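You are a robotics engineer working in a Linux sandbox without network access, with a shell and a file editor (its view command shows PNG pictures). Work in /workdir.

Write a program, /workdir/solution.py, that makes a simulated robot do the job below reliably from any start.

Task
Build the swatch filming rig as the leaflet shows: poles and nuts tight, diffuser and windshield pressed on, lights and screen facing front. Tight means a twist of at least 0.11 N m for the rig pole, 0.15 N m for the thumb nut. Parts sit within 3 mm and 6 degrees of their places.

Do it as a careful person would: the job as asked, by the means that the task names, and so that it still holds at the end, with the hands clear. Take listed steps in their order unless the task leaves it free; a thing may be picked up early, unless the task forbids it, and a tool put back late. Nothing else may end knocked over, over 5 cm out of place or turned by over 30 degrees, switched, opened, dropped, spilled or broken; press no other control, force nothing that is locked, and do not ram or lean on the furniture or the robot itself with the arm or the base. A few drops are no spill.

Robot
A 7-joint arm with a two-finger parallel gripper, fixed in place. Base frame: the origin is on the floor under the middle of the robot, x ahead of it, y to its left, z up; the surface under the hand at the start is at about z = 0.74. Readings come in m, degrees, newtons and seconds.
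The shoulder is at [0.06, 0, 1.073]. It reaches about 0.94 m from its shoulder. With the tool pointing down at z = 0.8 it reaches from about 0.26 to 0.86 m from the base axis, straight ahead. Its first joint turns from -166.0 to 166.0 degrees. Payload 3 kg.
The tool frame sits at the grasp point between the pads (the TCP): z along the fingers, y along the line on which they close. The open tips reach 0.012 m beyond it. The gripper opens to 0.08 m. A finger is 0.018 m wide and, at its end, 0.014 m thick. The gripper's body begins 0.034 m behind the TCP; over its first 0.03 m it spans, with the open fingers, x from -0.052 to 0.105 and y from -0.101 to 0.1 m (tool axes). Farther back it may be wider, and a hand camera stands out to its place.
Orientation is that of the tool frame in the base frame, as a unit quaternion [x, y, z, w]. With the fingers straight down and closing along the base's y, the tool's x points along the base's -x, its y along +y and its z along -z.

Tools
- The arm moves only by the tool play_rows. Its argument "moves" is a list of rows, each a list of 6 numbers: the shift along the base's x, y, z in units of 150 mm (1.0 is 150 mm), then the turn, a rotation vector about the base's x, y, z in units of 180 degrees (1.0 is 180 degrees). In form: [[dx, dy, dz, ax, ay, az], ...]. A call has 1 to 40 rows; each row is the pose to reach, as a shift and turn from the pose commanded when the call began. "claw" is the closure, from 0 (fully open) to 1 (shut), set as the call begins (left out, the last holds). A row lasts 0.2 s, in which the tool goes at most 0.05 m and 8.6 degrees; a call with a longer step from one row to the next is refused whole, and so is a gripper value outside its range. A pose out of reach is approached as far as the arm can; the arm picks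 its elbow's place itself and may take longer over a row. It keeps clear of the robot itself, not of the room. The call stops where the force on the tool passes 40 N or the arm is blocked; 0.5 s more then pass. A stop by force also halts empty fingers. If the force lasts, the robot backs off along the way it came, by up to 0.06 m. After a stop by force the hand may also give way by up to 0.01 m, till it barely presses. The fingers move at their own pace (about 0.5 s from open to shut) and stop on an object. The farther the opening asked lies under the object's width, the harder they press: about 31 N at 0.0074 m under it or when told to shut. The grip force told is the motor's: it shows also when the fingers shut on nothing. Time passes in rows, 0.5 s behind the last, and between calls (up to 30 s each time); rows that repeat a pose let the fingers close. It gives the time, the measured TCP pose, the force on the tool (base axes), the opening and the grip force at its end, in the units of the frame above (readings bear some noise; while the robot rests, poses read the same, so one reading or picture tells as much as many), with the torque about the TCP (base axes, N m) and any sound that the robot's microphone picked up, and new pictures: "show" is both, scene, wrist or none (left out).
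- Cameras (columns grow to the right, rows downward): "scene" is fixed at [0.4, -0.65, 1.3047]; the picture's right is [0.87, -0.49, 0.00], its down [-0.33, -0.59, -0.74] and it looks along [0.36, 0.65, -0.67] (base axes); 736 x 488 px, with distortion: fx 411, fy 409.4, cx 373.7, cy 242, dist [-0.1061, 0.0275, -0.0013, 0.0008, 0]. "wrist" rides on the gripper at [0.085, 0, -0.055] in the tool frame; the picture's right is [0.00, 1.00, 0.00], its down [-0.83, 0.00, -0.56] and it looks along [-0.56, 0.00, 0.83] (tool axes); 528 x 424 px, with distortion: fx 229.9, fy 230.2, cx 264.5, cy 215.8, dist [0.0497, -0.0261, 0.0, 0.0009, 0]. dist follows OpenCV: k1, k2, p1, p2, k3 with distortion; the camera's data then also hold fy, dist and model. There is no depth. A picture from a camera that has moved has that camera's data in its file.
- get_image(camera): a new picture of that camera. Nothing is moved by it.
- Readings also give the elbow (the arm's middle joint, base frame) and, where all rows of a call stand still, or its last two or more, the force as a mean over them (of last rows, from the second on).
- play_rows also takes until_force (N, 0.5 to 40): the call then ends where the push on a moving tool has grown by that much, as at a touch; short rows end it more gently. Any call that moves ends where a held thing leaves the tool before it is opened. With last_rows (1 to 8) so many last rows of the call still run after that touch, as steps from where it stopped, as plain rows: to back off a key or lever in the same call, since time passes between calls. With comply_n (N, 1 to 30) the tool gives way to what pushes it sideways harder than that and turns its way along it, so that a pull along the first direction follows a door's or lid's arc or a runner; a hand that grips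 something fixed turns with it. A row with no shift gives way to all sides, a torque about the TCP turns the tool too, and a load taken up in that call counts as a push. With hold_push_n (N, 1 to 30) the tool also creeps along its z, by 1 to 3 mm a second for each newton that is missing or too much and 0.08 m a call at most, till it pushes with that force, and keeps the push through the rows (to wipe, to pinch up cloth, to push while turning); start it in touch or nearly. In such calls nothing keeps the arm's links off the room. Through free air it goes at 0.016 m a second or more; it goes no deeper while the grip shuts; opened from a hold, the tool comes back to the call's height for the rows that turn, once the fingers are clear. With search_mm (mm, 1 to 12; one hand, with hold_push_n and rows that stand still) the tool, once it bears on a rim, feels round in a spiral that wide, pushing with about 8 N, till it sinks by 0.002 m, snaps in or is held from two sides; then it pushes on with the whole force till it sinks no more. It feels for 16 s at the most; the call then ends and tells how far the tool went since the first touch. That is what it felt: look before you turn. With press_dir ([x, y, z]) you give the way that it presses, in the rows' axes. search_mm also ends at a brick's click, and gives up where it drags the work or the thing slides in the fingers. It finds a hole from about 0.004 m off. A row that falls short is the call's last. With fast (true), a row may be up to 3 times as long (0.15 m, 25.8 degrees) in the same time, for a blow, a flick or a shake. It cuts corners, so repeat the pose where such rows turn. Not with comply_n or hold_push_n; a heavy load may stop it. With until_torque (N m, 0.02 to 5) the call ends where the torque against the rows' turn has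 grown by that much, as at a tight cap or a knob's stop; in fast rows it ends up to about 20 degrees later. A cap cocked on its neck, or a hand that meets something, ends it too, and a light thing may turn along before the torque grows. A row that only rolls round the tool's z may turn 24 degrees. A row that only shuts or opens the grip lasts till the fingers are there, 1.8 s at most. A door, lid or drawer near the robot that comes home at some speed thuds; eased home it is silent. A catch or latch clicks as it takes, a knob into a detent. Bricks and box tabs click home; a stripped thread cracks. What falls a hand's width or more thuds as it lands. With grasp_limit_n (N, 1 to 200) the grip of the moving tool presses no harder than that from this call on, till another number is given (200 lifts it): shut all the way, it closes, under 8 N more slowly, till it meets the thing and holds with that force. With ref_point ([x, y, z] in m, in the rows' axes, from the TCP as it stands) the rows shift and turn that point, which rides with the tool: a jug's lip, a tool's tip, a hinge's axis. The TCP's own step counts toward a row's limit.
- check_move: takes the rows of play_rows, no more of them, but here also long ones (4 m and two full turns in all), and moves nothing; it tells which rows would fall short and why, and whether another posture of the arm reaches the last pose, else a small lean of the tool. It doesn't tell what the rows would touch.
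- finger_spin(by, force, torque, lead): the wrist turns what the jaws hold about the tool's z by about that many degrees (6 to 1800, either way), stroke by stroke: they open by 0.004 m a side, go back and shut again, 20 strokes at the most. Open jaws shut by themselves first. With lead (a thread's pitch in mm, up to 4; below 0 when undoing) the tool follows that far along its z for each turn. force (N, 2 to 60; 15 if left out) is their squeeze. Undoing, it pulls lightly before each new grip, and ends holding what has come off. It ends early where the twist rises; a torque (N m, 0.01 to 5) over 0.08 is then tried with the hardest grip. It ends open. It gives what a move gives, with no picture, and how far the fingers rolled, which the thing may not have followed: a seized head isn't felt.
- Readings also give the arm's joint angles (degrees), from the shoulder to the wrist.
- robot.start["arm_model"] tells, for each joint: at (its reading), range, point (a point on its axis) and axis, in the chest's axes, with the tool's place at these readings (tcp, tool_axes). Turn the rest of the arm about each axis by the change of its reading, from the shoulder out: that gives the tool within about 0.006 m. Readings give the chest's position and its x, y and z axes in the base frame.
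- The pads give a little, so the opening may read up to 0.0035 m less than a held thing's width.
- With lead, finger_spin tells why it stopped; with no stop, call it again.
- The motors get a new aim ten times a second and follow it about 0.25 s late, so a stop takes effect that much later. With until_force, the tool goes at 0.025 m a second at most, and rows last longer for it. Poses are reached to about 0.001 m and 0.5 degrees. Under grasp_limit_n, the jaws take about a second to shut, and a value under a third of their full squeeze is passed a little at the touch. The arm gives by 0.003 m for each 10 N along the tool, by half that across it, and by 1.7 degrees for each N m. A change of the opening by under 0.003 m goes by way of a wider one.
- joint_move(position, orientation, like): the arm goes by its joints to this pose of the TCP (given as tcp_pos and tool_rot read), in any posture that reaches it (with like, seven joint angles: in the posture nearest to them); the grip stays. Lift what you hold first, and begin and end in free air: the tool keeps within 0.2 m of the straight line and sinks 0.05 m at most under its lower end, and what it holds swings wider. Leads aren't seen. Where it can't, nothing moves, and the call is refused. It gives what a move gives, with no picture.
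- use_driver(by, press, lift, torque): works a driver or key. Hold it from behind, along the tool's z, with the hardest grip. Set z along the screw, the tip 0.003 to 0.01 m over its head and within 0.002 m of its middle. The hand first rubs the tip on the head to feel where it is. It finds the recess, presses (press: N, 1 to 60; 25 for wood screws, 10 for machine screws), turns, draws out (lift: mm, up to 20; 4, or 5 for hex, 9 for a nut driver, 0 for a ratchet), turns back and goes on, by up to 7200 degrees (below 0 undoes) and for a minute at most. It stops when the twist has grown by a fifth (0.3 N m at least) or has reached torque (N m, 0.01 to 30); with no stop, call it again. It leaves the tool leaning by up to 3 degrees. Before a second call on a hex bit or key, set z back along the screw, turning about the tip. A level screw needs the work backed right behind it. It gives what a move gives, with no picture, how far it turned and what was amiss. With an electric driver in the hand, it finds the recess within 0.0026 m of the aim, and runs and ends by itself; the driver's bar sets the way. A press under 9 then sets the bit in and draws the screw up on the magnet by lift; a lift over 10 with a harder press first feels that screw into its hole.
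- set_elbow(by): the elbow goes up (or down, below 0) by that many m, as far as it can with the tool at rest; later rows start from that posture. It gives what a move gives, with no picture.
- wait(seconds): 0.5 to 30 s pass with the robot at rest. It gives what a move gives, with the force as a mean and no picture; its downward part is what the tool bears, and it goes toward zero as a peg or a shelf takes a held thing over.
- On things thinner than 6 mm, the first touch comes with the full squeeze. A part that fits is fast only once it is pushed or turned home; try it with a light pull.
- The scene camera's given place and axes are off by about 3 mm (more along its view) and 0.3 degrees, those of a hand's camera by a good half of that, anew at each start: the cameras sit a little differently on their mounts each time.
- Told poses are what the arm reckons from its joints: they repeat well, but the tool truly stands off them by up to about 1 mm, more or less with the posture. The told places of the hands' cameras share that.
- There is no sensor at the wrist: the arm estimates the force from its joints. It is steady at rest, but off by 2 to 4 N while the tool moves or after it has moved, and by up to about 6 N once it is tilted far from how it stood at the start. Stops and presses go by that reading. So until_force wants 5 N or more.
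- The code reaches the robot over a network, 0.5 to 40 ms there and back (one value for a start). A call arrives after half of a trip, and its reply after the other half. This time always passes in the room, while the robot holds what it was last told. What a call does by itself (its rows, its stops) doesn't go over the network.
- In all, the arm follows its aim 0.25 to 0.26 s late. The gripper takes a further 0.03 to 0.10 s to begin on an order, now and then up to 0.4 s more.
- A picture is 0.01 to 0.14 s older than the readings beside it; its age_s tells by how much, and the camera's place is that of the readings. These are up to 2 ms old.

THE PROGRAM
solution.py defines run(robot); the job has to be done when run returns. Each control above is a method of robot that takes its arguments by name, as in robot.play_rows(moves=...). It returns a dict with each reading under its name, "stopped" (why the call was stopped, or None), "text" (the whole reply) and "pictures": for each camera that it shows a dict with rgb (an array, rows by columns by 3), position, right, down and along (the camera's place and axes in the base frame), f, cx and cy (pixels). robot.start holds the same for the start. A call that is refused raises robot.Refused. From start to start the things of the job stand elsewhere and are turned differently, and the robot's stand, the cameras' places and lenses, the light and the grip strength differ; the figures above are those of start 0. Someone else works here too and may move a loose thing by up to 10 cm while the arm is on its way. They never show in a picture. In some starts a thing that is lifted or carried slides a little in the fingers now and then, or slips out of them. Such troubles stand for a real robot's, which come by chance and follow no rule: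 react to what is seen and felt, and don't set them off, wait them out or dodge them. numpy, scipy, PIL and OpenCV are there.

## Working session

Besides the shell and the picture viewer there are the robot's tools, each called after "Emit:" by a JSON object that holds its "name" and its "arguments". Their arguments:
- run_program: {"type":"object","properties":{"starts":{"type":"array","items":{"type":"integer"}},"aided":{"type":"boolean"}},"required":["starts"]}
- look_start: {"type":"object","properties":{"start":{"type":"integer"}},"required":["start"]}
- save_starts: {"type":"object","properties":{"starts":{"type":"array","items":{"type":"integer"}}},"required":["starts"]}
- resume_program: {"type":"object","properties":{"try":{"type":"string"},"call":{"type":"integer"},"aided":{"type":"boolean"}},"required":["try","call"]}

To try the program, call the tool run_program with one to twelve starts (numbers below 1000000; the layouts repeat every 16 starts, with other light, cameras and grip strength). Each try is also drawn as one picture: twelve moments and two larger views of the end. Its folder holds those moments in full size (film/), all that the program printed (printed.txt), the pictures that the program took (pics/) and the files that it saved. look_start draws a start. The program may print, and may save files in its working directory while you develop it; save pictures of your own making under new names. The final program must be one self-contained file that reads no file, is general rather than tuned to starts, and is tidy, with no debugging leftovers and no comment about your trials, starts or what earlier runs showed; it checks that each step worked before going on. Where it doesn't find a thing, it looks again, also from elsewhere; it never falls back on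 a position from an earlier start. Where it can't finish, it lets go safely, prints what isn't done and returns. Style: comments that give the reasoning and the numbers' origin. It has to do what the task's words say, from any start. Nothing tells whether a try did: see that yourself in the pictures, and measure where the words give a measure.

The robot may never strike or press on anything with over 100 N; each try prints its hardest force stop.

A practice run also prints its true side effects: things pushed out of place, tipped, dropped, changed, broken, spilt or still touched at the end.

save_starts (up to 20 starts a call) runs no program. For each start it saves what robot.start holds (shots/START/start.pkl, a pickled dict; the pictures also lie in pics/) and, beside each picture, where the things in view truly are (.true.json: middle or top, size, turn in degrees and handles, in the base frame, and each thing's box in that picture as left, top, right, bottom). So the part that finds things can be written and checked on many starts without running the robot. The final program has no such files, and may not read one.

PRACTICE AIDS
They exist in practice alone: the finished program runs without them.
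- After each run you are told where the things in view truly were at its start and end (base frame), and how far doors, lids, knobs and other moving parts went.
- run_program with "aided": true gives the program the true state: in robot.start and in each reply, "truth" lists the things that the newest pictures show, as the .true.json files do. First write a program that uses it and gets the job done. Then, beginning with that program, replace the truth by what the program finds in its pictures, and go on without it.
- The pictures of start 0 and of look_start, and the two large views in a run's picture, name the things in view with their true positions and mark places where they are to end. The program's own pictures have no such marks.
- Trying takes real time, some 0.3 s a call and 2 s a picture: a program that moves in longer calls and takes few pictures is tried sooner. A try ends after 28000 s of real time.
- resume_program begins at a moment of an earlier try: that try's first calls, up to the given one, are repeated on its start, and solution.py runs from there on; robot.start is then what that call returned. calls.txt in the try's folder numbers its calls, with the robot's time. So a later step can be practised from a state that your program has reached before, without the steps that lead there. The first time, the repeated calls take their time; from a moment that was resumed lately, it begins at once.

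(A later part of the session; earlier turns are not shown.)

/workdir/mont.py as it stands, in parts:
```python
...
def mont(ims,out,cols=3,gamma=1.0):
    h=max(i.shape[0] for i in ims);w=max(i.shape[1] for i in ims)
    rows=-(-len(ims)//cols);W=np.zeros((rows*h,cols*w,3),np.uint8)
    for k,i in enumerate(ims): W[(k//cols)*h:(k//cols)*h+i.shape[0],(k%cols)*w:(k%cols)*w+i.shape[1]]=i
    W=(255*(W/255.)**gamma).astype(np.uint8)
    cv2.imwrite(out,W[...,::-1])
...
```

View /workdir/pics/a.png

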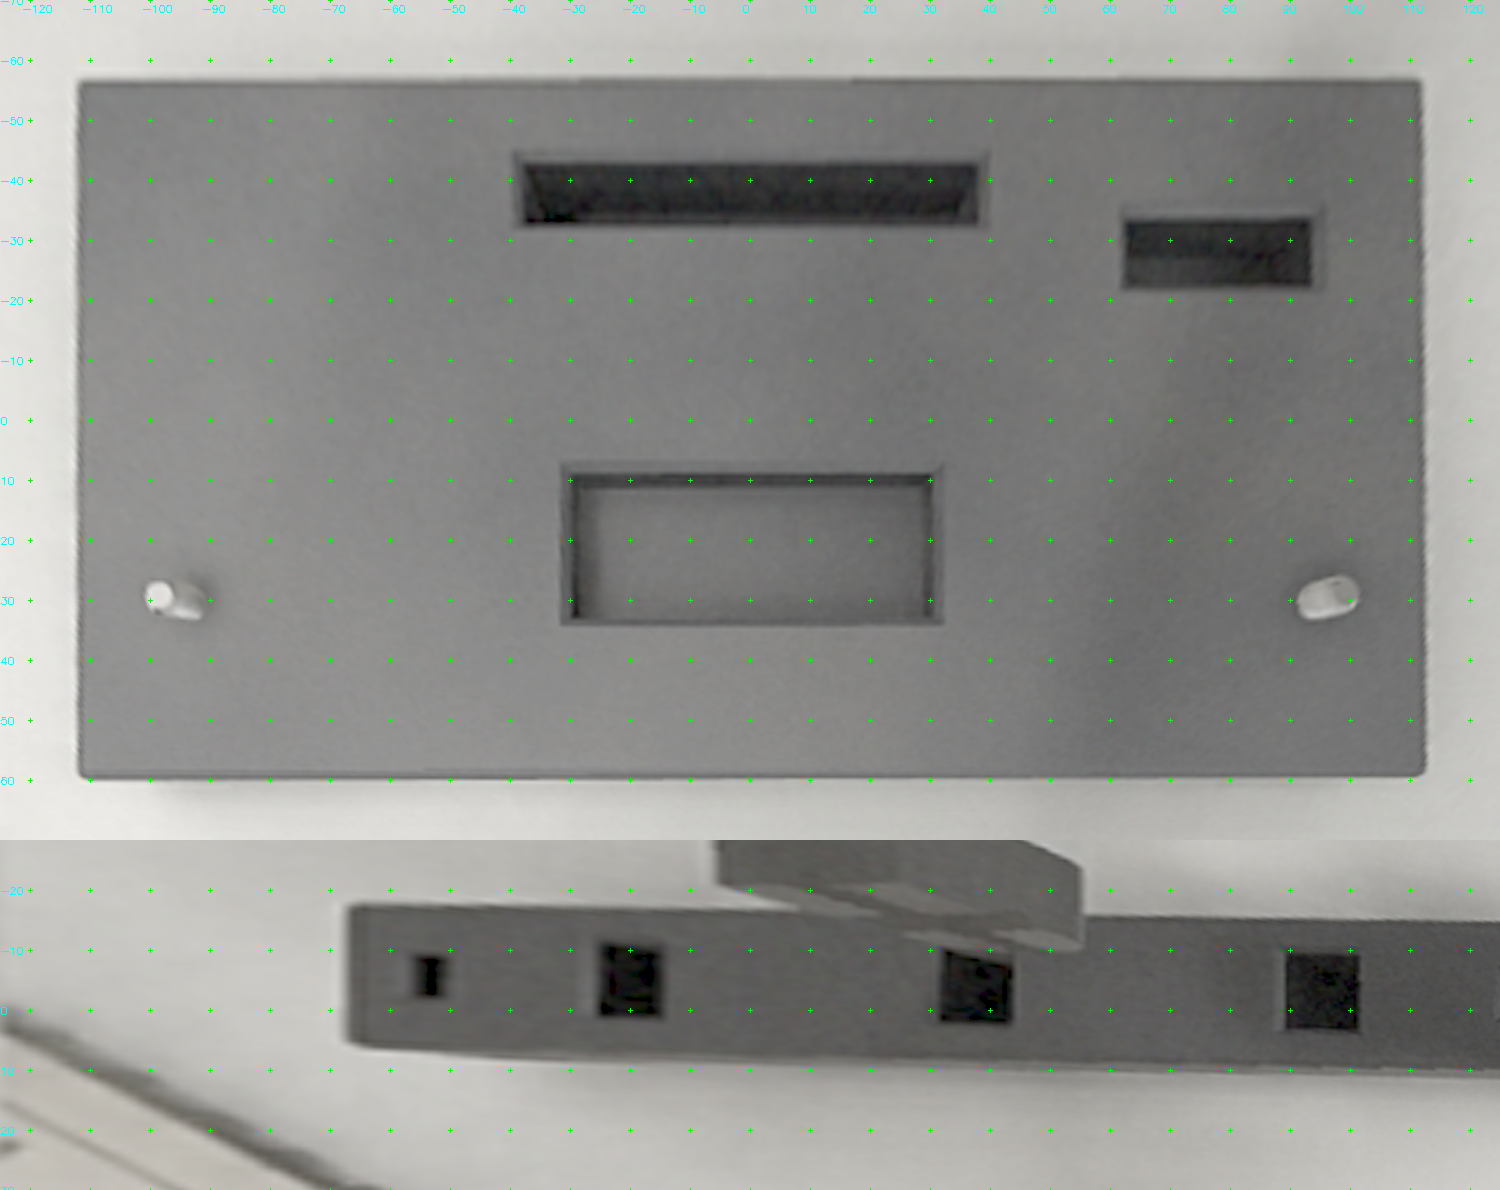

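View /workdir/pics/b.png

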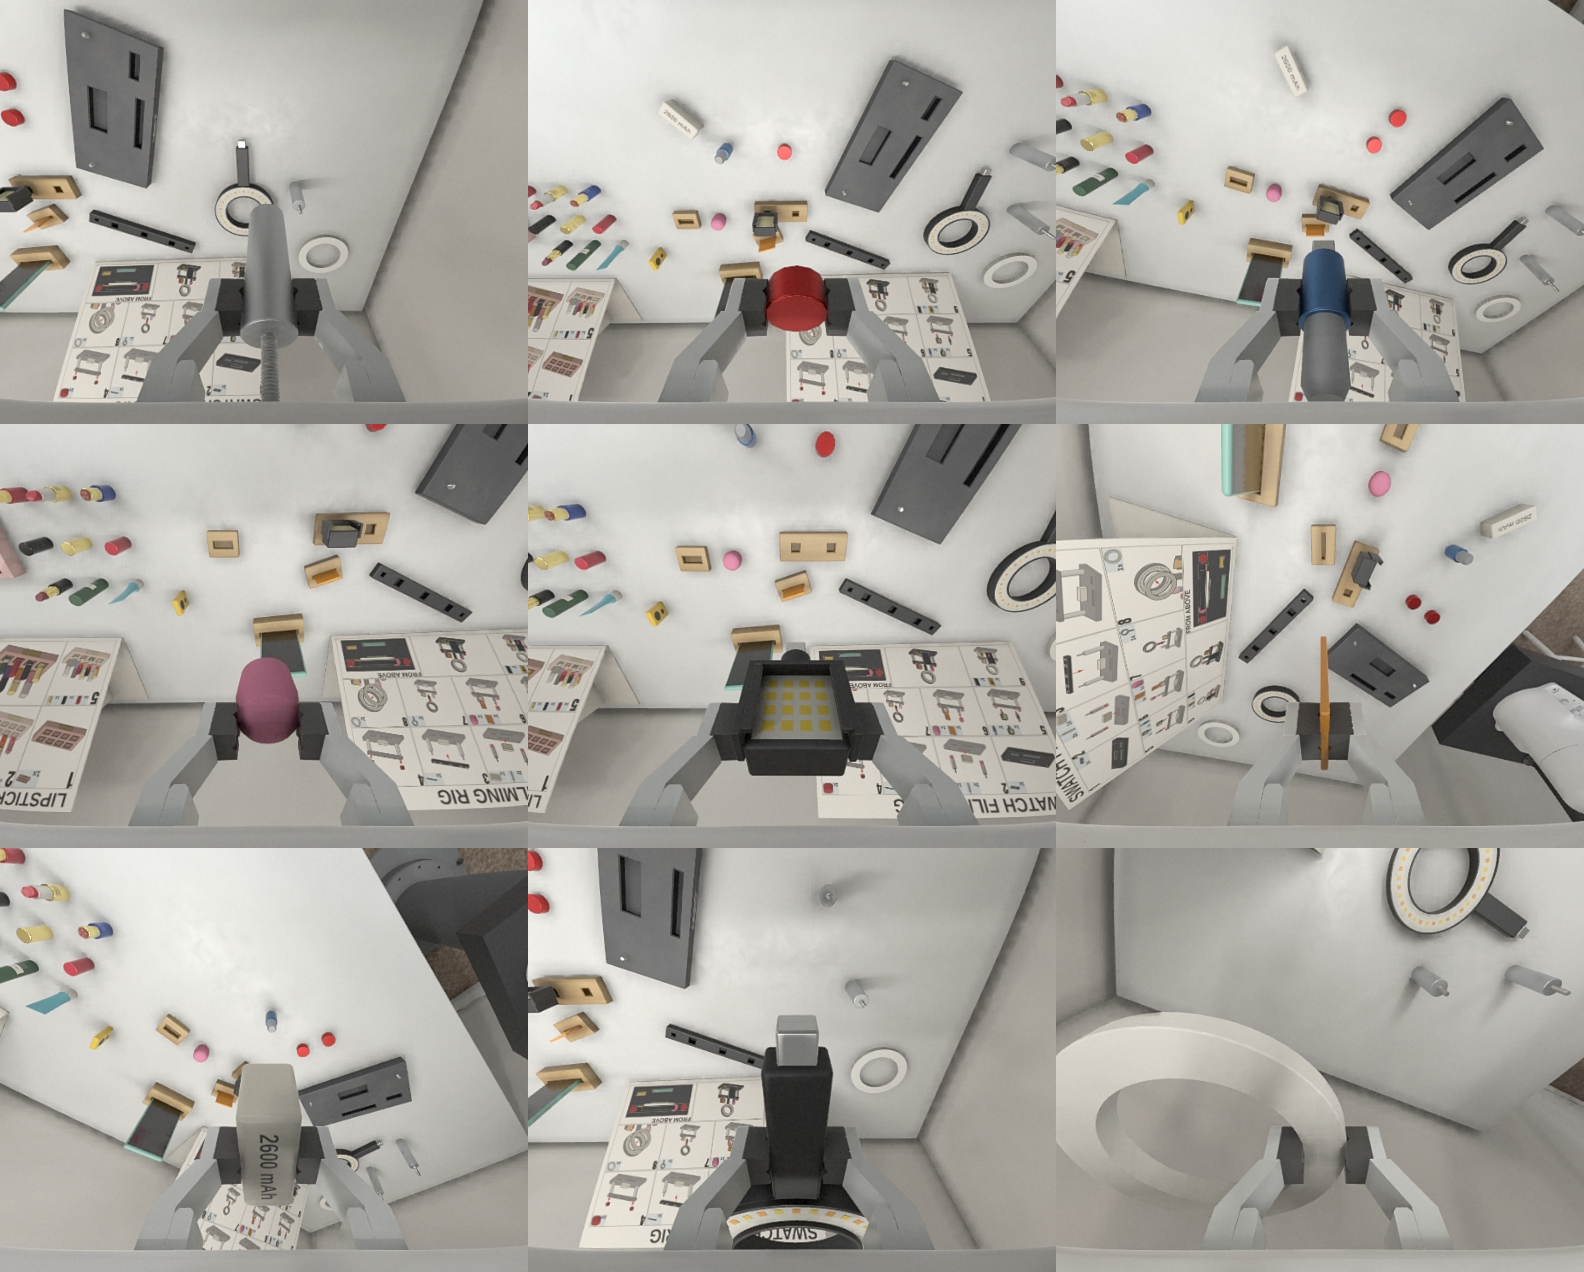

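```bash
cd /workdir; cat > src/a_geom.py <<'E'
import cv2
import numpy as np
from scipy import ndimage
from scipy.spatial.transform import Rotation

# Lengths are in mm and angles in degrees, poses are 4 x 4 matrices in the base frame.
TABLE = 740.0
X, Y, Z = np.eye(3)


class Trouble(Exception):
    """A step did not work; the message says what was seen or felt."""


# ----------------------------------------------------------------------------- poses

def unit(v):
    return v / np.maximum(np.linalg.norm(v, axis=-1, keepdims=True), 1e-9)


def norm(v):
    return np.linalg.norm(v, axis=-1)


def dot(a, b):
    return (a * b).sum(-1)


def shift(*offset):
    pose = np.eye(4)
    pose[:3, 3] = np.ravel(offset)
    return pose


def turn(axis, degrees=1.0):
    """A turn by degrees about a unit axis, or by a rotation vector in degrees."""
    pose = np.eye(4)
    pose[:3, :3] = cv2.Rodrigues(np.radians(degrees) * np.asarray(axis, float))[0]
    return pose


def inv(pose):
    return np.linalg.inv(pose)


def carry(pose, points):
    return np.asarray(points, float) @ pose[:3, :3].T + pose[:3, 3]


def rotvec(pose):
    return Rotation.from_matrix(pose[..., :3, :3]).as_rotvec(degrees=True)


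def difference(a, b):
    """The shift and the rotation vector (base axes) that lead from pose a to pose b."""
    return b[:3, 3] - a[:3, 3], rotvec(b @ inv(a))


def nudged(pose, offset, rotation, about=None):
    about = pose[:3, 3] if about is None else about
    return shift(about + offset) @ turn(rotation) @ shift(-about) @ pose


def angle(a, b):
    return np.degrees(np.arccos(np.clip(dot(unit(a), unit(b)), -1, 1)))


def bearing(v):
    return np.degrees(np.arctan2(v[..., 1], v[..., 0]))


def wrap(degrees):
    return (degrees + 180) % 360 - 180


def spread(low, high, step):
    return np.linspace(low, high, max(2, int(np.ceil((high - low) / step)) + 1))


# ----------------------------------------------------------------------------- solids
# One model of each thing serves for finding it, for measuring it and for keeping clear of it.
# Edges are cut into strokes of a few points each; averaging along a stroke tames the grain.

STROKE = 4


def strokes(count):
    """Fractions of an edge's length, as count strokes."""
    return ((np.arange(count * STROKE) + 0.5) / (count * STROKE)).reshape(count, STROKE, 1)


def slab(origin, ray, low, high):
    """From where to where along a ray one coordinate lies between low and high."""
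    ray = np.where(np.abs(ray) < 1e-9, 1e-9, ray)
    a, b = (low - origin) / ray, (high - origin) / ray
    return np.minimum(a, b), np.maximum(a, b)


def outside(excess):
    """Signed distance from the amounts by which points exceed a solid's bounds."""
    return norm(np.maximum(excess, 0)) + np.minimum(excess.max(-1), 0)


class Box:
    """A block; each extent is (low, high), or one number for a width about zero."""

    def __init__(self, x, y, z, paint=None, bevel=0.8):
        spans = [(-s / 2, s / 2) if np.isscalar(s) else sorted(s) for s in (x, y, z)]
        self.low, self.high = np.array(spans, float).T
        self.middle, self.half = (self.low + self.high) / 2, (self.high - self.low) / 2
        self.paint, self.bevel = paint, bevel

    def edges(self):
        """Yields strokes with the normals of the two faces that meet there."""
        for k in range(3):
            along, first, second = np.roll(np.eye(3), -k, 0)
            reach = self.half[k] - min(1.5, self.half[k] / 2)
            if reach > 1:
                run = (2 * strokes(int(np.clip(round(reach / 4.5), 1, 8))) - 1) * reach * along
                for a in (first, -first):
                    for b in (second, -second):
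                        yield self.middle + (a + b) * self.half + run, a, b

    def flanks(self, eye):
        return []

    def skin(self, step):
        """Yields points on the surface with their normals."""
        for k in range(3):
            for side in (-1, 1):
                axes = [spread(low, high, step) for low, high in zip(self.low, self.high)]
                axes[k] = [self.middle[k] + side * self.half[k]]
                yield np.stack(np.meshgrid(*axes), -1).reshape(-1, 3), side * np.eye(3)[k]

    def distance(self, points):
        return outside(np.abs(points - self.middle) - self.half)

    def blocks(self, eye, rays, grow):
        enter, leave = slab(eye, rays, self.low - grow, self.high + grow)
        return np.maximum(enter.max(-1), 0) < np.minimum(leave.min(-1), 1)


class Round:
    """A solid turned about z from (radius, height) pairs, with a bore right through if given."""

    def __init__(self, profile, paint=None, at=(0, 0), bore=0.0, bevel=0.4):
        self.radii, self.heights = np.array(profile, float).T
        self.at = np.array([*at, 0.0])
        self.paint, self.bore, self.bevel = paint, bore, bevel

    @staticmethod
    def spokes(turns):
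        return np.cos(2 * np.pi * turns) * X + np.sin(2 * np.pi * turns) * Y

    def edges(self):
        for end, cap in ((0, -Z), (-1, Z)):
            for radius, side in ((self.radii[end], 1), (self.bore, -1)):
                if radius > 1.5:
                    out = self.spokes(strokes(int(np.clip(1.2 * radius, 6, 28))))
                    yield self.at + radius * out + self.heights[end] * Z, cap, side * out

    def flanks(self, eye):
        """Yields the strokes where the line of sight grazes the wall, with the wall's normals."""
        eye = eye - self.at
        for r0, r1, z0, z1 in zip(self.radii, self.radii[1:], self.heights, self.heights[1:]):
            part = 0.05 + 0.9 * strokes(int(np.ceil((z1 - z0) / 11)))
            radius, z, slope = r0 + (r1 - r0) * part, z0 + (z1 - z0) * part, (r0 - r1) / (z1 - z0)
            cosine = (radius + slope * (z - eye[2])) / max(norm(eye[:2]), 1e-6)
            if np.abs(cosine).max() < 0.95 and z1 - z0 > 1.2:
                for side in (-1, 1):
                    out = self.spokes(bearing(eye) / 360 + side * np.arccos(cosine) / (2 * np.pi))
                    yield self.at + radius * out + z * Z, unit(out + slope * Z)

    def skin(self, step):
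        def ring(radius):
            count = max(1, int(2 * np.pi * radius / step) + 1)
            return self.spokes(np.arange(count)[:, None] / count)

        for z in spread(self.heights[0], self.heights[-1], step):
            for radius, side in ((np.interp(z, self.heights, self.radii), 1), (self.bore, -1)):
                if radius:
                    yield self.at + radius * ring(radius) + z * Z, side * ring(radius)
        for end, cap in ((0, -Z), (-1, Z)):
            for radius in spread(self.bore, self.radii[end], step)[bool(self.bore):-1]:
                yield self.at + radius * ring(radius) + self.heights[end] * Z, cap

    def distance(self, points):
        radius, z = norm(points[..., :2] - self.at[:2]), points[..., 2]
        radial = radius - np.interp(z, self.heights, self.radii)
        if self.bore:
            radial = np.maximum(radial, self.bore - radius)
        return outside(np.stack([radial, np.maximum(self.heights[0] - z, z - self.heights[-1])], -1))

    def blocks(self, eye, rays, grow):
        eye = eye - self.at
        square = np.maximum(dot(rays[..., :2], rays[..., :2]), 1e-9)
        nearest = -dot(rays[..., :2], eye[:2]) / square
        miss = dot(eye[:2], eye[:2]) - nearest ** 2 * square

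        def chord(radius):
            half = np.sqrt(np.maximum(radius ** 2 - miss, 0) / square)
            return nearest - half, nearest + half

        hit = np.zeros(rays.shape[:-1], bool)
        for k in range(len(self.radii) - 1):
            # A cone counts as its outer cylinder when grown, as its inner one when shrunk.
            radius = (max if grow > 0 else min)(self.radii[k:k + 2]) + grow
            low, high = slab(eye[2], rays[..., 2], self.heights[k] - grow, self.heights[k + 1] + grow)
            enter, leave = chord(radius)
            enter, leave = np.maximum(np.maximum(enter, low), 0), np.minimum(np.minimum(leave, high), 1)
            into, out_of = chord(self.bore and self.bore - grow)
            hit |= (enter < leave) & ~((into <= enter) & (leave <= out_of))
        return hit


def rim(width, depth, at):
    """The mouth of an oblong pocket in a top face, as strokes with their faces' normals."""
    for along, across, length, span in ((X, Y, width, depth), (Y, X, depth, width)):
        run = (strokes(int(np.clip(round(length / 12), 1, 4))) - 0.5) * (length - 2) * along
        for side in (-1, 1):
            yield np.array(at) + run + side * span / 2 * across, Z, -side * across


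class Shape:
    """A rigid thing made of solids, with further edges (marks) that have no bulk."""

    def __init__(self, *solids, marks=(), step=4.0):
        self.solids = solids
        edges, skin = [], []
        for index, solid in enumerate(solids):
            def exposed(points):
                gaps = [other.distance(points) for other in solids if other is not solid]
                return np.min(gaps + [np.ones(points.shape[:-1])], 0) > 0.3

            for points, a, b in solid.edges():
                edge = np.stack(np.broadcast_arrays(points, a, b, solid.bevel), 1)
                edges.append(edge[exposed(points).all(1)])
            for points, normals in solid.skin(step):
                skin.append(np.stack(np.broadcast_arrays(points, normals, index), 1)[exposed(points)])
        edges += [np.stack(np.broadcast_arrays(*edge, 0.0), 1) for mark in marks for edge in mark]
        self.edges = np.concatenate(edges).transpose(1, 0, 2, 3)
        self.points, self.normals, owner = np.concatenate(skin).transpose(1, 0, 2)
        self.paints = np.array([solid.paint or "" for solid in solids])[owner[:, 0].astype(int)]
        self.middle = (self.points.min(0) + self.points.max(0)) / 2
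        self.radius = norm(self.points - self.middle).max()

    def distance(self, points):
        return np.min([solid.distance(points) for solid in self.solids], 0)

    def blocks(self, eye, points, grow):
        """Whether the thing, grown by so much, stands between the eye and each point."""
        return np.any([solid.blocks(eye, points - eye, grow) for solid in self.solids], 0)

    def outline(self, eye):
        """The strokes seen from eye, the direction across each, and which lie on the silhouette."""
        points, a, b, bevel = self.edges
        sight = unit(points - eye)
        facing_a, facing_b = -dot(a, sight).mean(1), -dot(b, sight).mean(1)
        outer = facing_a * facing_b < 0
        across = unit(np.cross(np.cross(a, b), sight))
        across *= np.where(dot(across, a + b).sum(1) < 0, -1, 1)[:, None, None]
        points = points + bevel * (np.where(outer[:, None, None], across, unit(a + b)) - a - b)
        keep = outer | (np.minimum(facing_a, facing_b) > 0.2)
        found = [(points[keep], across[keep], outer[keep])]
        found += [(p, n, np.ones(len(p), bool)) for solid in self.solids for p, n in solid.flanks(eye)]
        points, across, outer = (np.concatenate(column) for column in zip(*found))
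        seen = ~self.blocks(eye, points, -0.6).any(1)
        points, across, outer = points[seen], across[seen], outer[seen]
        before_itself = self.blocks(eye, 2 * (points + 1.5 * across) - eye, -0.1).any(1)
        return points, across, outer & ~before_itself


class Body:
    """A shape at a pose."""

    def __init__(self, shape, pose):
        self.shape, self.pose = shape, pose

    @property
    def middle(self):
        return carry(self.pose, self.shape.middle)

    @property
    def points(self):
        return carry(self.pose, self.shape.points)

    def distance(self, points):
        return self.shape.distance(carry(inv(self.pose), points))

    def blocks(self, eye, points, grow):
        rays = points - eye
        along = np.clip(dot(rays, self.middle - eye) / dot(rays, rays), 0, 1)
        near = norm(eye + along[..., None] * rays - self.middle) < self.shape.radius + grow
        if near.any():
            back = inv(self.pose)
            near[near] = self.shape.blocks(carry(back, eye), carry(back, points[near]), grow)
        return near
E
cat > src/b_parts.py <<'E'


# ----------------------------------------------------------------------------- the kit
# Sizes are measured on close pictures of the parts. A part's x runs to the right and its y to
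# the back as the leaflet draws it, z up from its lowest face; the two rings have z along the
# direction in which they shine.

DECK = 20.0                     # height of the foot's top
STUD_X, STUD_Y = 96.0, 30.0     # the foot's two studs
POLE_BODY = 76.0
BAR_TOP = 16.0
SOCKET_X = 58.0                 # the bar's outer sockets; a third lies between them
PEG, PEG_LENGTH = 11.4, 12.0    # the square peg of the microphone and both lights
RING_PEG_END = 147.0            # from the ring light's centre

FOOT = Shape(
    Box(230, 120, (0, DECK), "dark", 1.0),
    *[Round([(3, DECK), (3, 32), (2.2, 33)], at=(x, STUD_Y)) for x in (-STUD_X, STUD_X)],
    marks=[rim(62, 25, (0, 20, DECK - 1)), rim(76, 11, (0, -40, DECK - 1)), rim(32, 12, (80, -30, DECK - 1))],
    step=6)
POLE = Shape(Round([(11, 0), (11, POLE_BODY)], "metal"), Round([(3, POLE_BODY), (3, 98), (2, 99)]))
BATTERY = Shape(Box(60, 23, (0, 34), "white", 1.0))
BAR = Shape(
    Box(220, 26, (0, BAR_TOP), "dark", 1.0),
    marks=[rim(12.5, 12.5, (x, 0, BAR_TOP - 1)) for x in (-SOCKET_X, 0, SOCKET_X)])
NUT = Shape(Round([(12.9, 0), (12.9, 15)], "red"))
MICROPHONE = Shape(
    Box(PEG, PEG, (0, PEG_LENGTH), bevel=0.5), Round([(10.4, PEG_LENGTH), (10.4, 44)], "blue"),
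    Round([(7.9, 44), (7.9, 63), (5, 68)], "metal"))
FILL_LIGHT = Shape(
    Box(PEG, PEG, (0, PEG_LENGTH), bevel=0.5), Round([(8.5, PEG_LENGTH), (8.5, 30)]),
    Box(42, (-7, 13), (30, 70), "dark", 1.0),
    *[Box((20 * side, 23 * side), (-17, 2), (29, 70), "dark", 0.4) for side in (-1, 1)],
    *[Box((17 * side, 20 * side), (-17, -14), (29, 70), "dark", 0.4) for side in (-1, 1)],
    Box(40, (-17, -7), (29, 32), "dark", 0.4))
FILTER = Shape(Box(38, 3, (0, 50), "orange", 0.3))
WINDSHIELD = Shape(Round([(12, 0), (13, 3), (14.2, 17), (13.2, 28), (9, 33.5), (1, 35)], "pink"))
RING_LIGHT = Shape(
    Round([(62, 0), (62, 18)], "dark", bore=40), Box(22, (PEG_LENGTH - RING_PEG_END, -60), (1, 17), "dark"),
    Box(PEG, (-RING_PEG_END, PEG_LENGTH - RING_PEG_END), (9 - PEG / 2, 9 + PEG / 2), bevel=0.5),
    Round([(59, 18), (59, 19)], "white", bore=41, bevel=0))
DIFFUSER = Shape(Round([(59, 0), (59, 11)], "white", bore=41.5))
REMOTE = Shape(Box(30, 9, (0, 50), "yellow"))
PHONE = Shape(Box(74, 9, (0, 146), "phone", 1.0))
E
cat > src/c_view.py <<'E'


# ----------------------------------------------------------------------------- the hand

def hand_shape(gap, made={}):
    gap = round(gap)
    if gap not in made:
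        fingers = [Box(width, (side * (gap / 2 + inner), side * (gap / 2 + outer)), z)
                   for side in (-1, 1) for width, inner, outer, z in ((18, 0, 15, (-6, 12)), (21, 9, 21, (-34, -6)))]
        made[gap] = Shape(*fingers, Box(34, 204, (-50, -34)), Box(50, 208, (-100, -50)), step=30)
    return made[gap]


class View:
    """One picture with its camera. mount[0] corrects the told pose of the camera."""

    def __init__(self, picture, mount, covers=()):
        self.told = shift(1000 * np.asarray(picture["position"]))
        axes = np.array([picture[name] for name in ("right", "down", "along")], float).T
        self.told[:3, :3] = Rotation.from_matrix(axes).as_matrix()
        self.mount, self.covers = mount, list(covers)
        self.focal = np.array([picture["f"], picture.get("fy", picture["f"])])
        self.centre = np.array([picture["cx"], picture["cy"]])
        self.dist = picture.get("dist", np.zeros(5))
        rgb = np.asarray(picture["rgb"], np.float32)
        self.size = np.array(rgb.shape[1::-1])
        few = cv2.blur(rgb, (5, 5))[:2 * len(rgb) // 3:4, ::4].reshape(-1, 3)
        level = few.min(1)
        self.rgb = rgb / np.median(few[level >= np.percentile(level, 70)], 0)

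    @property
    def pose(self):
        return self.told @ self.mount

    @property
    def eye(self):
        return self.pose[:3, 3]

    def project(self, points):
        """Pixels of base-frame points (OpenCV's lens model); far off the picture if out of view."""
        local = carry(inv(self.pose), points)
        depth = np.maximum(local[..., 2], 1e-3)
        x, y = np.clip(local[..., 0] / depth, -9, 9), np.clip(local[..., 1] / depth, -9, 9)
        k1, k2, p1, p2, k3 = self.dist
        r = x * x + y * y
        gain = 1 + r * (k1 + r * (k2 + r * k3))
        bent = np.stack([x * gain + 2 * p1 * x * y + p2 * (r + 2 * x * x),
                         y * gain + 2 * p2 * x * y + p1 * (r + 2 * y * y)], -1)
        return np.where(r[..., None] < 2.6, bent * self.focal + self.centre, -999).astype(np.float32)

    def sees(self, points, others=(), margin=3):
        pixels = self.project(points)
        seen = ((pixels > margin) & (pixels < self.size - 1 - margin)).all(-1)
        for body in [*self.covers, *others]:
            if seen.any():
                seen[seen] = ~body.blocks(self.eye, points[seen] + 3 * unit(self.eye - points[seen]), 1.2)
        return seen

    def sample(self, points, image=None):
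        pixels = self.project(points)
        image = self.rgb if image is None else image
        values = cv2.remap(image, pixels.reshape(len(pixels), -1, 2), None, cv2.INTER_LINEAR,
                           borderMode=cv2.BORDER_REPLICATE)
        return values.reshape(pixels.shape[:-1] + image.shape[2:])


class Edges:
    """How the colour changes across a body's strokes, up to reach pixels to either side."""

    STEP = 0.5

    def __init__(self, body, views, others, reach):
        self.offsets = np.arange(-reach, reach + 0.01, self.STEP)
        columns = []
        for index, view in enumerate(views):
            points, across, outer = body.shape.outline(carry(inv(body.pose), view.eye))
            points, across = carry(body.pose, points), across @ body.pose[:3, :3].T
            seen = view.sees(points, others).all(1)
            if seen.any():
                points, across, outer = points[seen], across[seen], outer[seen]
                pixel = 1 / np.maximum(norm(view.project(points + across) - view.project(points)).mean(1), 0.05)
                line = points[:, :, None] + across[:, :, None] * np.outer(pixel, self.offsets)[:, None, :, None]
                columns.append((points.mean(1), unit(across.mean(1)), outer, pixel,
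                                view.sample(line).mean(1), np.full(len(outer), index)))
        self.count = sum(len(column[0]) for column in columns)
        if self.count:
            self.points, self.across, self.outer, self.pixel, self.colours, self.view = (
                np.concatenate(column) for column in zip(*columns))
            slope = ndimage.gaussian_filter1d(self.colours, 0.6 / self.STEP, 1, order=1, mode="nearest")
            self.slope = norm(slope) / self.STEP / np.sqrt(3)

    def strength(self):
        # A step of 2 % of the table's brightness per pixel is about where grain ends.
        return self.slope ** 2 / (self.slope ** 2 + 0.02 ** 2)

    def nearest(self, width):
        """Offset (pixels) and strength of the likeliest step within about width of each stroke."""
        before, here, after = self.slope[:, :-2], self.slope[:, 1:-1], self.slope[:, 2:]
        likely = here * ((here >= before) & (here > after)) * np.exp(-0.5 * (self.offsets[1:-1] / width) ** 2)
        best = (np.arange(self.count), likely.argmax(1))
        bend = np.maximum(2 * here[best] - before[best] - after[best], 1e-9)
        between = np.clip((after[best] - before[best]) / (2 * bend), -0.5, 0.5)
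        return self.offsets[1:-1][best[1]] + between * self.STEP, self.strength()[:, 1:-1][best] * (likely[best] > 0)

    def levers(self, about, axes=np.eye(3)):
        """Pixels that each stroke moves per mm of shift and per degree of turn about a point."""
        spin = np.radians(np.cross(self.points - about, self.across))
        return np.hstack([self.across @ axes, spin @ axes]) / self.pixel[:, None]

    def pulls(self, width):
        """Offsets with their weights for least squares."""
        offset, strength = self.nearest(width)
        return offset, strength * np.where(self.outer, 1, 0.2) / (1 + (2 * offset / width) ** 2) ** 2 / 0.4 ** 2


def fit(body, views, slack, others=(), axes=np.eye(3), about=None, widths=(4, 2.5, 1.5, 1.2, 1.0)):
    """Moves a body onto its edges. slack: how far it may be off, as 3 shifts and 3 turns about axes."""
    about = body.middle if about is None else about
    stiffness = 1 / np.maximum(np.array(slack, float), 1e-3) ** 2
    start, moved = body.pose, np.zeros(6)
    for width in widths:
        edges = Edges(body, views, others, np.ceil(2 * width) + 2)
        if edges.count < 3:
            break
        offset, weight = edges.pulls(width)
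        levers = edges.levers(about + axes @ moved[:3], axes)
        normal = levers.T * weight @ levers + np.diag(stiffness)
        moved += np.linalg.solve(normal, levers.T @ (weight * offset) - stiffness * moved)
        body.pose = nudged(start, axes @ moved[:3], axes @ moved[3:], about)
        body.sigma = np.sqrt(np.diag(np.linalg.inv(normal)))
    return moved


def calibrate(bodies, views, widths=(5, 3, 2, 1.5, 1.0, 1.0)):
    """Corrects the camera's mount, in place, so that resting bodies agree between the views."""
    mount = views[0].mount
    for width in widths:
        size = 6 + 6 * len(bodies)
        stiffness = 1 / np.array([2, 2, 2, 0.2, 0.2, 0.2] + [50, 50, 0.5, 0.1, 0.1, 20] * len(bodies)) ** 2
        moved = np.zeros(size)
        moved[:6] = np.r_[mount[:3, 3], rotvec(mount)]
        normal, pull = np.diag(stiffness), np.zeros(size)
        for k, body in enumerate(bodies, 1):
            moved[6 * k + 2:6 * k + 5] = body.pose[2, 3] - TABLE, *np.degrees(np.cross(Z, body.pose[:3, 2]))[:2]
            for view in views:
                edges = Edges(body, [view], [b for b in bodies if b is not body], np.ceil(2 * width) + 2)
                if edges.count:
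                    offset, weight = edges.pulls(width)
                    levers = np.zeros((edges.count, size))
                    levers[:, :6] = -edges.levers(view.eye, view.pose[:3, :3])
                    levers[:, 6 * k:6 * k + 6] = edges.levers(body.middle)
                    normal += levers.T * weight @ levers
                    pull += levers.T @ (weight * offset)
        step = np.linalg.solve(normal, pull - stiffness * moved).reshape(-1, 2, 3)
        mount[:] = mount @ shift(step[0, 0]) @ turn(step[0, 1])
        for body, (offset, rotation) in zip(bodies, step[1:]):
            body.pose = nudged(body.pose, offset, rotation, body.middle)
E
cat > devlib.py <<'E'
import pickle,sys
def load(*parts):
    g={}
    exec(compile(''.join(open(f'/workdir/src/{p}.py').read() for p in parts),'sol','exec'),g); return g
E
cat > t1.py <<'E'
from devlib import *; from mont import *
globals().update(load('a_geom','b_parts','c_view'))
np.set_printoptions(precision=2,suppress=True,linewidth=160)
S=pickle.load(open('runs/004_start0/shots.pkl','rb'))
mount=np.eye(4)
def tcp(c):
    T=shift(1000*np.array(c['tcp'])); T[:3,:3]=Rot.from_quat(c['rot']).as_matrix(); return T
def mk(c): return View(c,mount,[Body(hand_shape(c['gap']*1000),tcp(c))])
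V=[mk(c) for c in S[:9]]
foot=Body(FOOT,shift(484,2,740)@turn(Z,160))
import time;t=time.time()
calibrate([foot],V);print(time.time()-t)
print(mount[:3,3],rotvec(mount),foot.pose[:3,3],rotvec(foot.pose))
print('cam in tool',np.mean([(inv(tcp(c))@v.pose)[:3,3] for c,v in zip(S,V)],0))
for v in V:
    b=Body(FOOT,foot.pose); print(fit(b,[v],[5,5,.5,0,0,5]),b.sigma)
e=Edges(foot,V,[],5);o,s=e.nearest(2)
P=carry(inv(foot.pose),e.points);A=e.across@foot.pose[:3,:3]
import collections
G=collections.defaultdict(list)
for p,a,oo,ss,px,ou in zip(P,A,o,s,e.pixel,e.outer):
    k=np.argmax(abs(a[:2]))
    if ss>.5:G[('xy'[k],round(p[k]),round(p[2]),round(p[1-k]/80))].append((round(oo*px/a[k],1),round(a[2]/a[k],1)))
for k in sorted(G):
    g=np.array(G[k])
    if len(g)>5: print(k,len(g),np.median(g[:,0]),np.polyfit(g[:,1],g[:,0],1) if g[:,1].std()>.1 else '')
E
python3 t1.py
```

```text
0.35902857780456543
[-1.35 -1.77 -0.14] [-0.16  0.05  0.24] [484.33   0.95 740.06] [  0.05   0.05 159.66]
cam in tool [ 86.89  -1.73 -53.77]
[-0.23  0.17  0.01  0.   -0.   -0.01] [0.29 0.14 0.24 0.   0.   0.11]
[-0.03 -0.17 -0.08 -0.    0.    0.02] [0.08 0.07 0.1  0.   0.   0.05]
[ 0.27  0.04 -0.16  0.   -0.   -0.01] [0.29 0.14 0.24 0.   0.   0.1 ]
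[-0.14  0.16 -0.08  0.    0.   -0.01] [0.17 0.12 0.12 0.   0.   0.11]
[-0.    0.08 -0.05  0.    0.    0.02] [0.1  0.08 0.14 0.   0.   0.06]
[-0.02 -0.17  0.07 -0.   -0.   -0.01] [0.05 0.07 0.09 0.   0.   0.05]
[ 0.14  0.13  0.07  0.   -0.   -0.04] [0.18 0.09 0.11 0.   0.   0.09]
[-0.44  0.14 -0.    0.    0.    0.05] [0.1  0.06 0.1  0.   0.   0.05]
[-0.54  0.12  0.08 -0.   -0.   -0.04] [0.25 0.11 0.09 0.   0.   0.05]
('x', -115, 20, 0) 24 0.05 [0.32 0.42]
('x', -98, 33, 0) 9 1.3 [-3.33 -2.39]
('x', -94, 33, 0) 11 0.4 [-2.84 -1.92]
('x', 94, 33, 0) 11 -0.4 [-2.16  1.19]
('x', 98, 33, 0) 8 1.45 [-3.37  3.1 ]
('x', 115, 1, 0) 6 -0.1 
('x', 115, 19, 0) 6 0.0 
('x', 115, 20, 0) 18 -0.05 [ 0.15 -0.23]
('y', -60, 19, -1) 7 0.0 [-0.42 -0.2 ]
('y', -60, 19, 0) 7 0.0 [-0.44 -0.23]
('y', -60, 19, 1) 10 0.0 [-0.09 -0.07]
('y', -60, 20, -1) 14 0.1 [-0.   0.1]
('y', -60, 20, 0) 10 0.15000000000000002 [-0.19 -0.07]
('y', -60, 20, 1) 12 0.2 [0.67 0.73]
('y', 60, 19, -1) 14 0.0 [-0.1   0.01]
('y', 60, 19, 0) 13 -0.1 [-0.16  0.  ]
('y', 60, 19, 1) 14 0.0 [-0.14  0.03]
('y', 60, 20, 1) 6 -0.05 
```

```bash
cd /workdir; cat >> devlib.py <<'E'
import numpy as np,cv2
def overlay(view,bodies,centre,half,size=520,gamma=0.5,dots=True):
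    c=view.project(np.array(centre,float)[None])[0]; h=half*view.focal[0]/np.linalg.norm(view.eye-centre); s=size/(2*h)
    M=np.array([[s,0,size/2-s*c[0]],[0,s,size/2-s*c[1]]])
    im=cv2.warpAffine((np.clip(view.rgb*0.85,0,1)**gamma*255).astype(np.uint8),M,(size,size),flags=cv2.INTER_CUBIC)
    for b in bodies:
        Ti=np.linalg.inv(b.pose); p,a,o=b.shape.outline(Ti[:3,:3]@view.eye+Ti[:3,3]); p=p@b.pose[:3,:3].T+b.pose[:3,3]
        ok=view.sees(p).all(1)
        for st,oo,k in zip(view.project(p),o,ok):
            for u in st:
                if k: cv2.circle(im,tuple(int(round(x*16)) for x in M@[u[0],u[1],1]),14,(255,0,0) if oo else (0,255,0),-1,cv2.LINE_AA,4)
    return im
E
cat > t2.py <<'E'
exec(open('t1.py').read().split("print(mount")[0])
ims=[]
for i,c in [(4,(96,30,26)),(5,(96,30,26)),(3,(96,30,26)),(7,(-96,30,26)),(5,(80,-30,20)),(4,(0,20,20)),(6,(0,-40,20)),(7,(0,20,20))]:
    ims.append(overlay(V[i],[foot],carry(foot.pose,c),15 if c[2]>20 else 42,400))
W=[mk(c) for c in S[9:13]]
b=Body(FILL_LIGHT,shift(618,-210,746)@turn(Z,-90)); print(fit(b,W,[5,5,1,0,0,5]),b.pose[:3,3])
ims+=[overlay(v,[b],carry(b.pose,(0,0,62)),40,400) for v in W]
mont(ims,'pics/a.png',4)
E
python3 t2.py
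```

```text
0.17449259757995605
[ 0.36 -0.7  -2.6   0.   -0.    0.29] [ 618.36 -210.69  743.4 ]
```

View /workdir/pics/a.png

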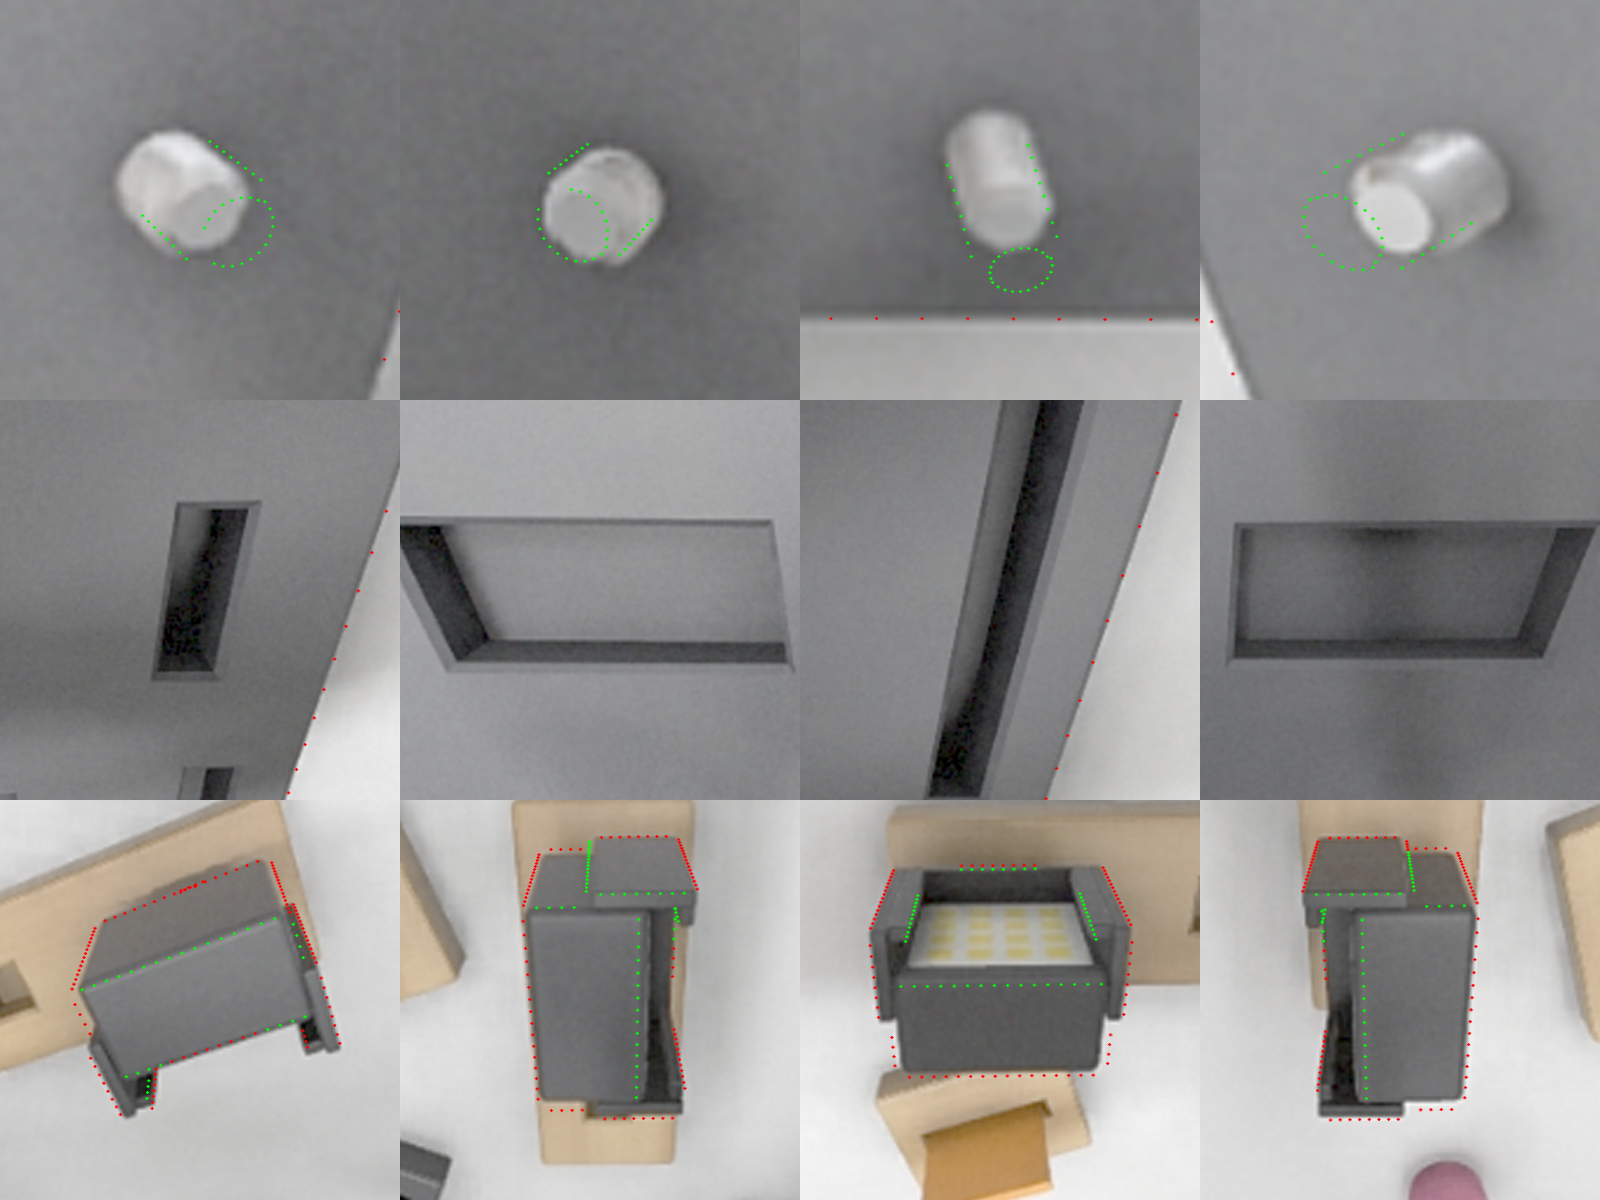

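```bash
cd /workdir; sed -i 's/DECK - 1))/DECK - 0.5))/g; s/BAR_TOP - 1))/BAR_TOP - 0.5))/' src/b_parts.py; cat > t2.py <<'E'
exec(open('t1.py').read().split("print(mount")[0])
from scipy.optimize import minimize,least_squares
def tri(views,c,half,size,picks,fr):
    def res(p):
        r=[]
        for v,cc,u in zip(views,c,picks):
            if u is None: continue
            c0=v.project(cc[None])[0]; h=half*v.focal[0]/norm(v.eye-cc); s=size/(2*h)
            r+=list((v.project(carry(fr,p)[None])[0].astype(float)-c0)*s+size/2-np.array(u)%size)
        return r
    o=least_squares(res,carry(inv(fr),c[0])+1e-3,jac=lambda p:np.array([(np.array(res(p+d*.1))-res(p))/.1 for d in np.eye(3)]).T); return o.x,np.abs(o.fun).max()
c=[carry(foot.pose,(96,30,26))]*3
print('stud',tri([V[4],V[5],V[3]],c,15,400,[(206,217),(581,224),(1012,222)],foot.pose))
W=[mk(c) for c in S[9:13]]
b=Body(FILL_LIGHT,shift(618,-210,746)@turn(Z,-90)); fit(b,W,[5,5,1,0,0,5])
c=[carry(b.pose,(0,0,62))]*4
fr=shift(617,-210,746)@turn(Z,-90)
for n,p in dict(backR=[(284,914),(527,910),(901,1071),(1464,1101)],backL=[(80,990),(542,1099),(1099,1071),(1475,908)],frontR=[(313,1016),(648,908),(895,969),(1353,1101)],frontL=[(113,1083),(641,1101),(1106,968),(1354,913)],plateRback=[(287,914),(591,892),(880,1020),(1403,1115)],plateRfront=[(338,1045),(694,890),(876,935),(1319,1115)],plateLfront=[(124,1117),(683,1113),(1130,930),(1307,894)],plateLback=[None,(598,1113),(1123,1018),(1409,892)],botRf=[None,(680,837),(893,870),None],botLf=[None,None,(1103,868),(1314,839)]).items():
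    print(n,tri(W,c,40,400,p,fr))
e=Edges(foot,V,[],5);o,s=e.nearest(2)
P=carry(inv(foot.pose),e.points);A=e.across@foot.pose[:3,:3]
import collections
G=collections.defaultdict(list)
for p,a,oo,ss,px,ou in zip(P,A,o,s,e.pixel,e.outer):
    k=np.argmax(abs(a[:2]))
    if ss>.4 and not ou:G[('xy'[k],round(p[k],1))].append((round(oo*px/a[k],1),round(a[2]/a[k],1)))
for k in sorted(G):
    g=np.array(G[k])
    if len(g)>5: print(k,len(g),np.median(g[:,0]),np.polyfit(g[:,1],g[:,0],1) if g[:,1].std()>.1 else '')
import json
for i in range(16):
    th={t['name']:t for c in('scene','wrist') for t in json.load(open(f'shots/{i}/pics/000_{c}.true.json'))['things']}
    if 'parts block' in th: print(turn(Z,-th['parts block']['yaw'])[:3,:3]@(np.array(th['fill light']['centre'])-th['parts block']['centre'])*1000,end='')
R=[mk(c) for c in S[13:16]]
r=Body(RING_LIGHT,shift(671.5,200.3,740)@turn(Z,-91));print(fit(r,R,[5,5,.5,0,0,5]))
D=[mk(c) for c in S if c['tag']=='diffuser ring pre']
d=Body(DIFFUSER,shift(801,383,740));print(fit(d,D,[5,5,.5,0,0,0]))
ims=[overlay(R[1],[r],carry(r.pose,(0,-10,10)),75,530),overlay(R[2],[r],carry(r.pose,(0,0,10)),75,530),overlay(R[2],[r],carry(r.pose,(0,-120,10)),45,530),overlay(R[0],[r],carry(r.pose,(0,-120,10)),40,530),overlay(D[0],[d],d.middle,75,530),overlay(V[1],[foot],carry(foot.pose,(30,-10,20)),70,530)]
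mont(ims,'pics/a.png',3)
E
python3 t2.py
```

```text
0.3920309543609619
stud (array([95.21, 30.16, 29.41]), np.float64(5.671900533567992))
backR (array([20.51, 13.92, 65.7 ]), np.float64(3.3396174947126838))
backL (array([-18.83,  13.72,  65.52]), np.float64(2.204588276976935))
frontR (array([20.37, -7.48, 64.68]), np.float64(3.741441589812581))
frontL (array([-19.13,  -7.05,  65.84]), np.float64(9.053679311556749))
plateRback (array([23.28,  5.51, 59.3 ]), np.float64(26.46444860592092))
plateRfront (array([ 23.29, -14.69,  65.62]), np.float64(3.5543620175421466))
plateLfront (array([-21.9 , -15.05,  66.15]), np.float64(2.69104417042837))
plateLback (array([-22.16,   2.24,  65.9 ]), np.float64(2.2756835507485107))
botRf (array([ 23.9 , -15.63,  29.49]), np.float64(1.0954353756598607))
botLf (array([-22.42, -15.99,  30.13]), np.float64(1.6052404012236678))
('x', np.float64(-94.3)) 10 0.35 [-3.47 -2.89]
('x', np.float64(-38.0)) 6 -0.6499999999999999 [-0.58 -0.99]
('x', np.float64(-31.0)) 14 0.25 [-0.89 -0.29]
('x', np.float64(31.0)) 14 0.0 [-0.7   0.35]
('x', np.float64(38.0)) 7 1.0 [-0.47  1.09]
('x', np.float64(64.0)) 8 0.05 [-0.08 -0.04]
('x', np.float64(94.3)) 9 -0.6 [-3.38  2.86]
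('x', np.float64(96.0)) 7 -0.3 [-0.45  0.02]
('y', np.float64(-45.5)) 33 0.1 [-0.52 -0.16]
('y', np.float64(-36.0)) 16 0.35 [-0.53  0.01]
('y', np.float64(-34.5)) 33 0.5 [1.1  1.19]
('y', np.float64(-24.0)) 22 0.5 [0.7  0.78]
('y', np.float64(7.5)) 31 0.0 [-1.59 -0.51]
('y', np.float64(27.0)) 6 1.15 
('y', np.float64(27.1)) 10 0.1 
('y', np.float64(32.5)) 23 0.0 [-1.8   0.48]
('y', np.float64(32.9)) 10 -0.1 
[28. -1. 32.][27.61 -1.64 32.  ][27.47 -1.48 32.  ][28.28 -0.99 32.  ][27.66 -0.29 32.  ][28.05 -1.02 32.  ][27.63 -1.16 32.  ][28.41 -1.43 32.  ][28.28 -1.41 32.  ][ 0.45 -1.   -3.    0.   -0.    0.28]
[ 0.53 -0.27 -0.82 -0.    0.    0.  ]
```

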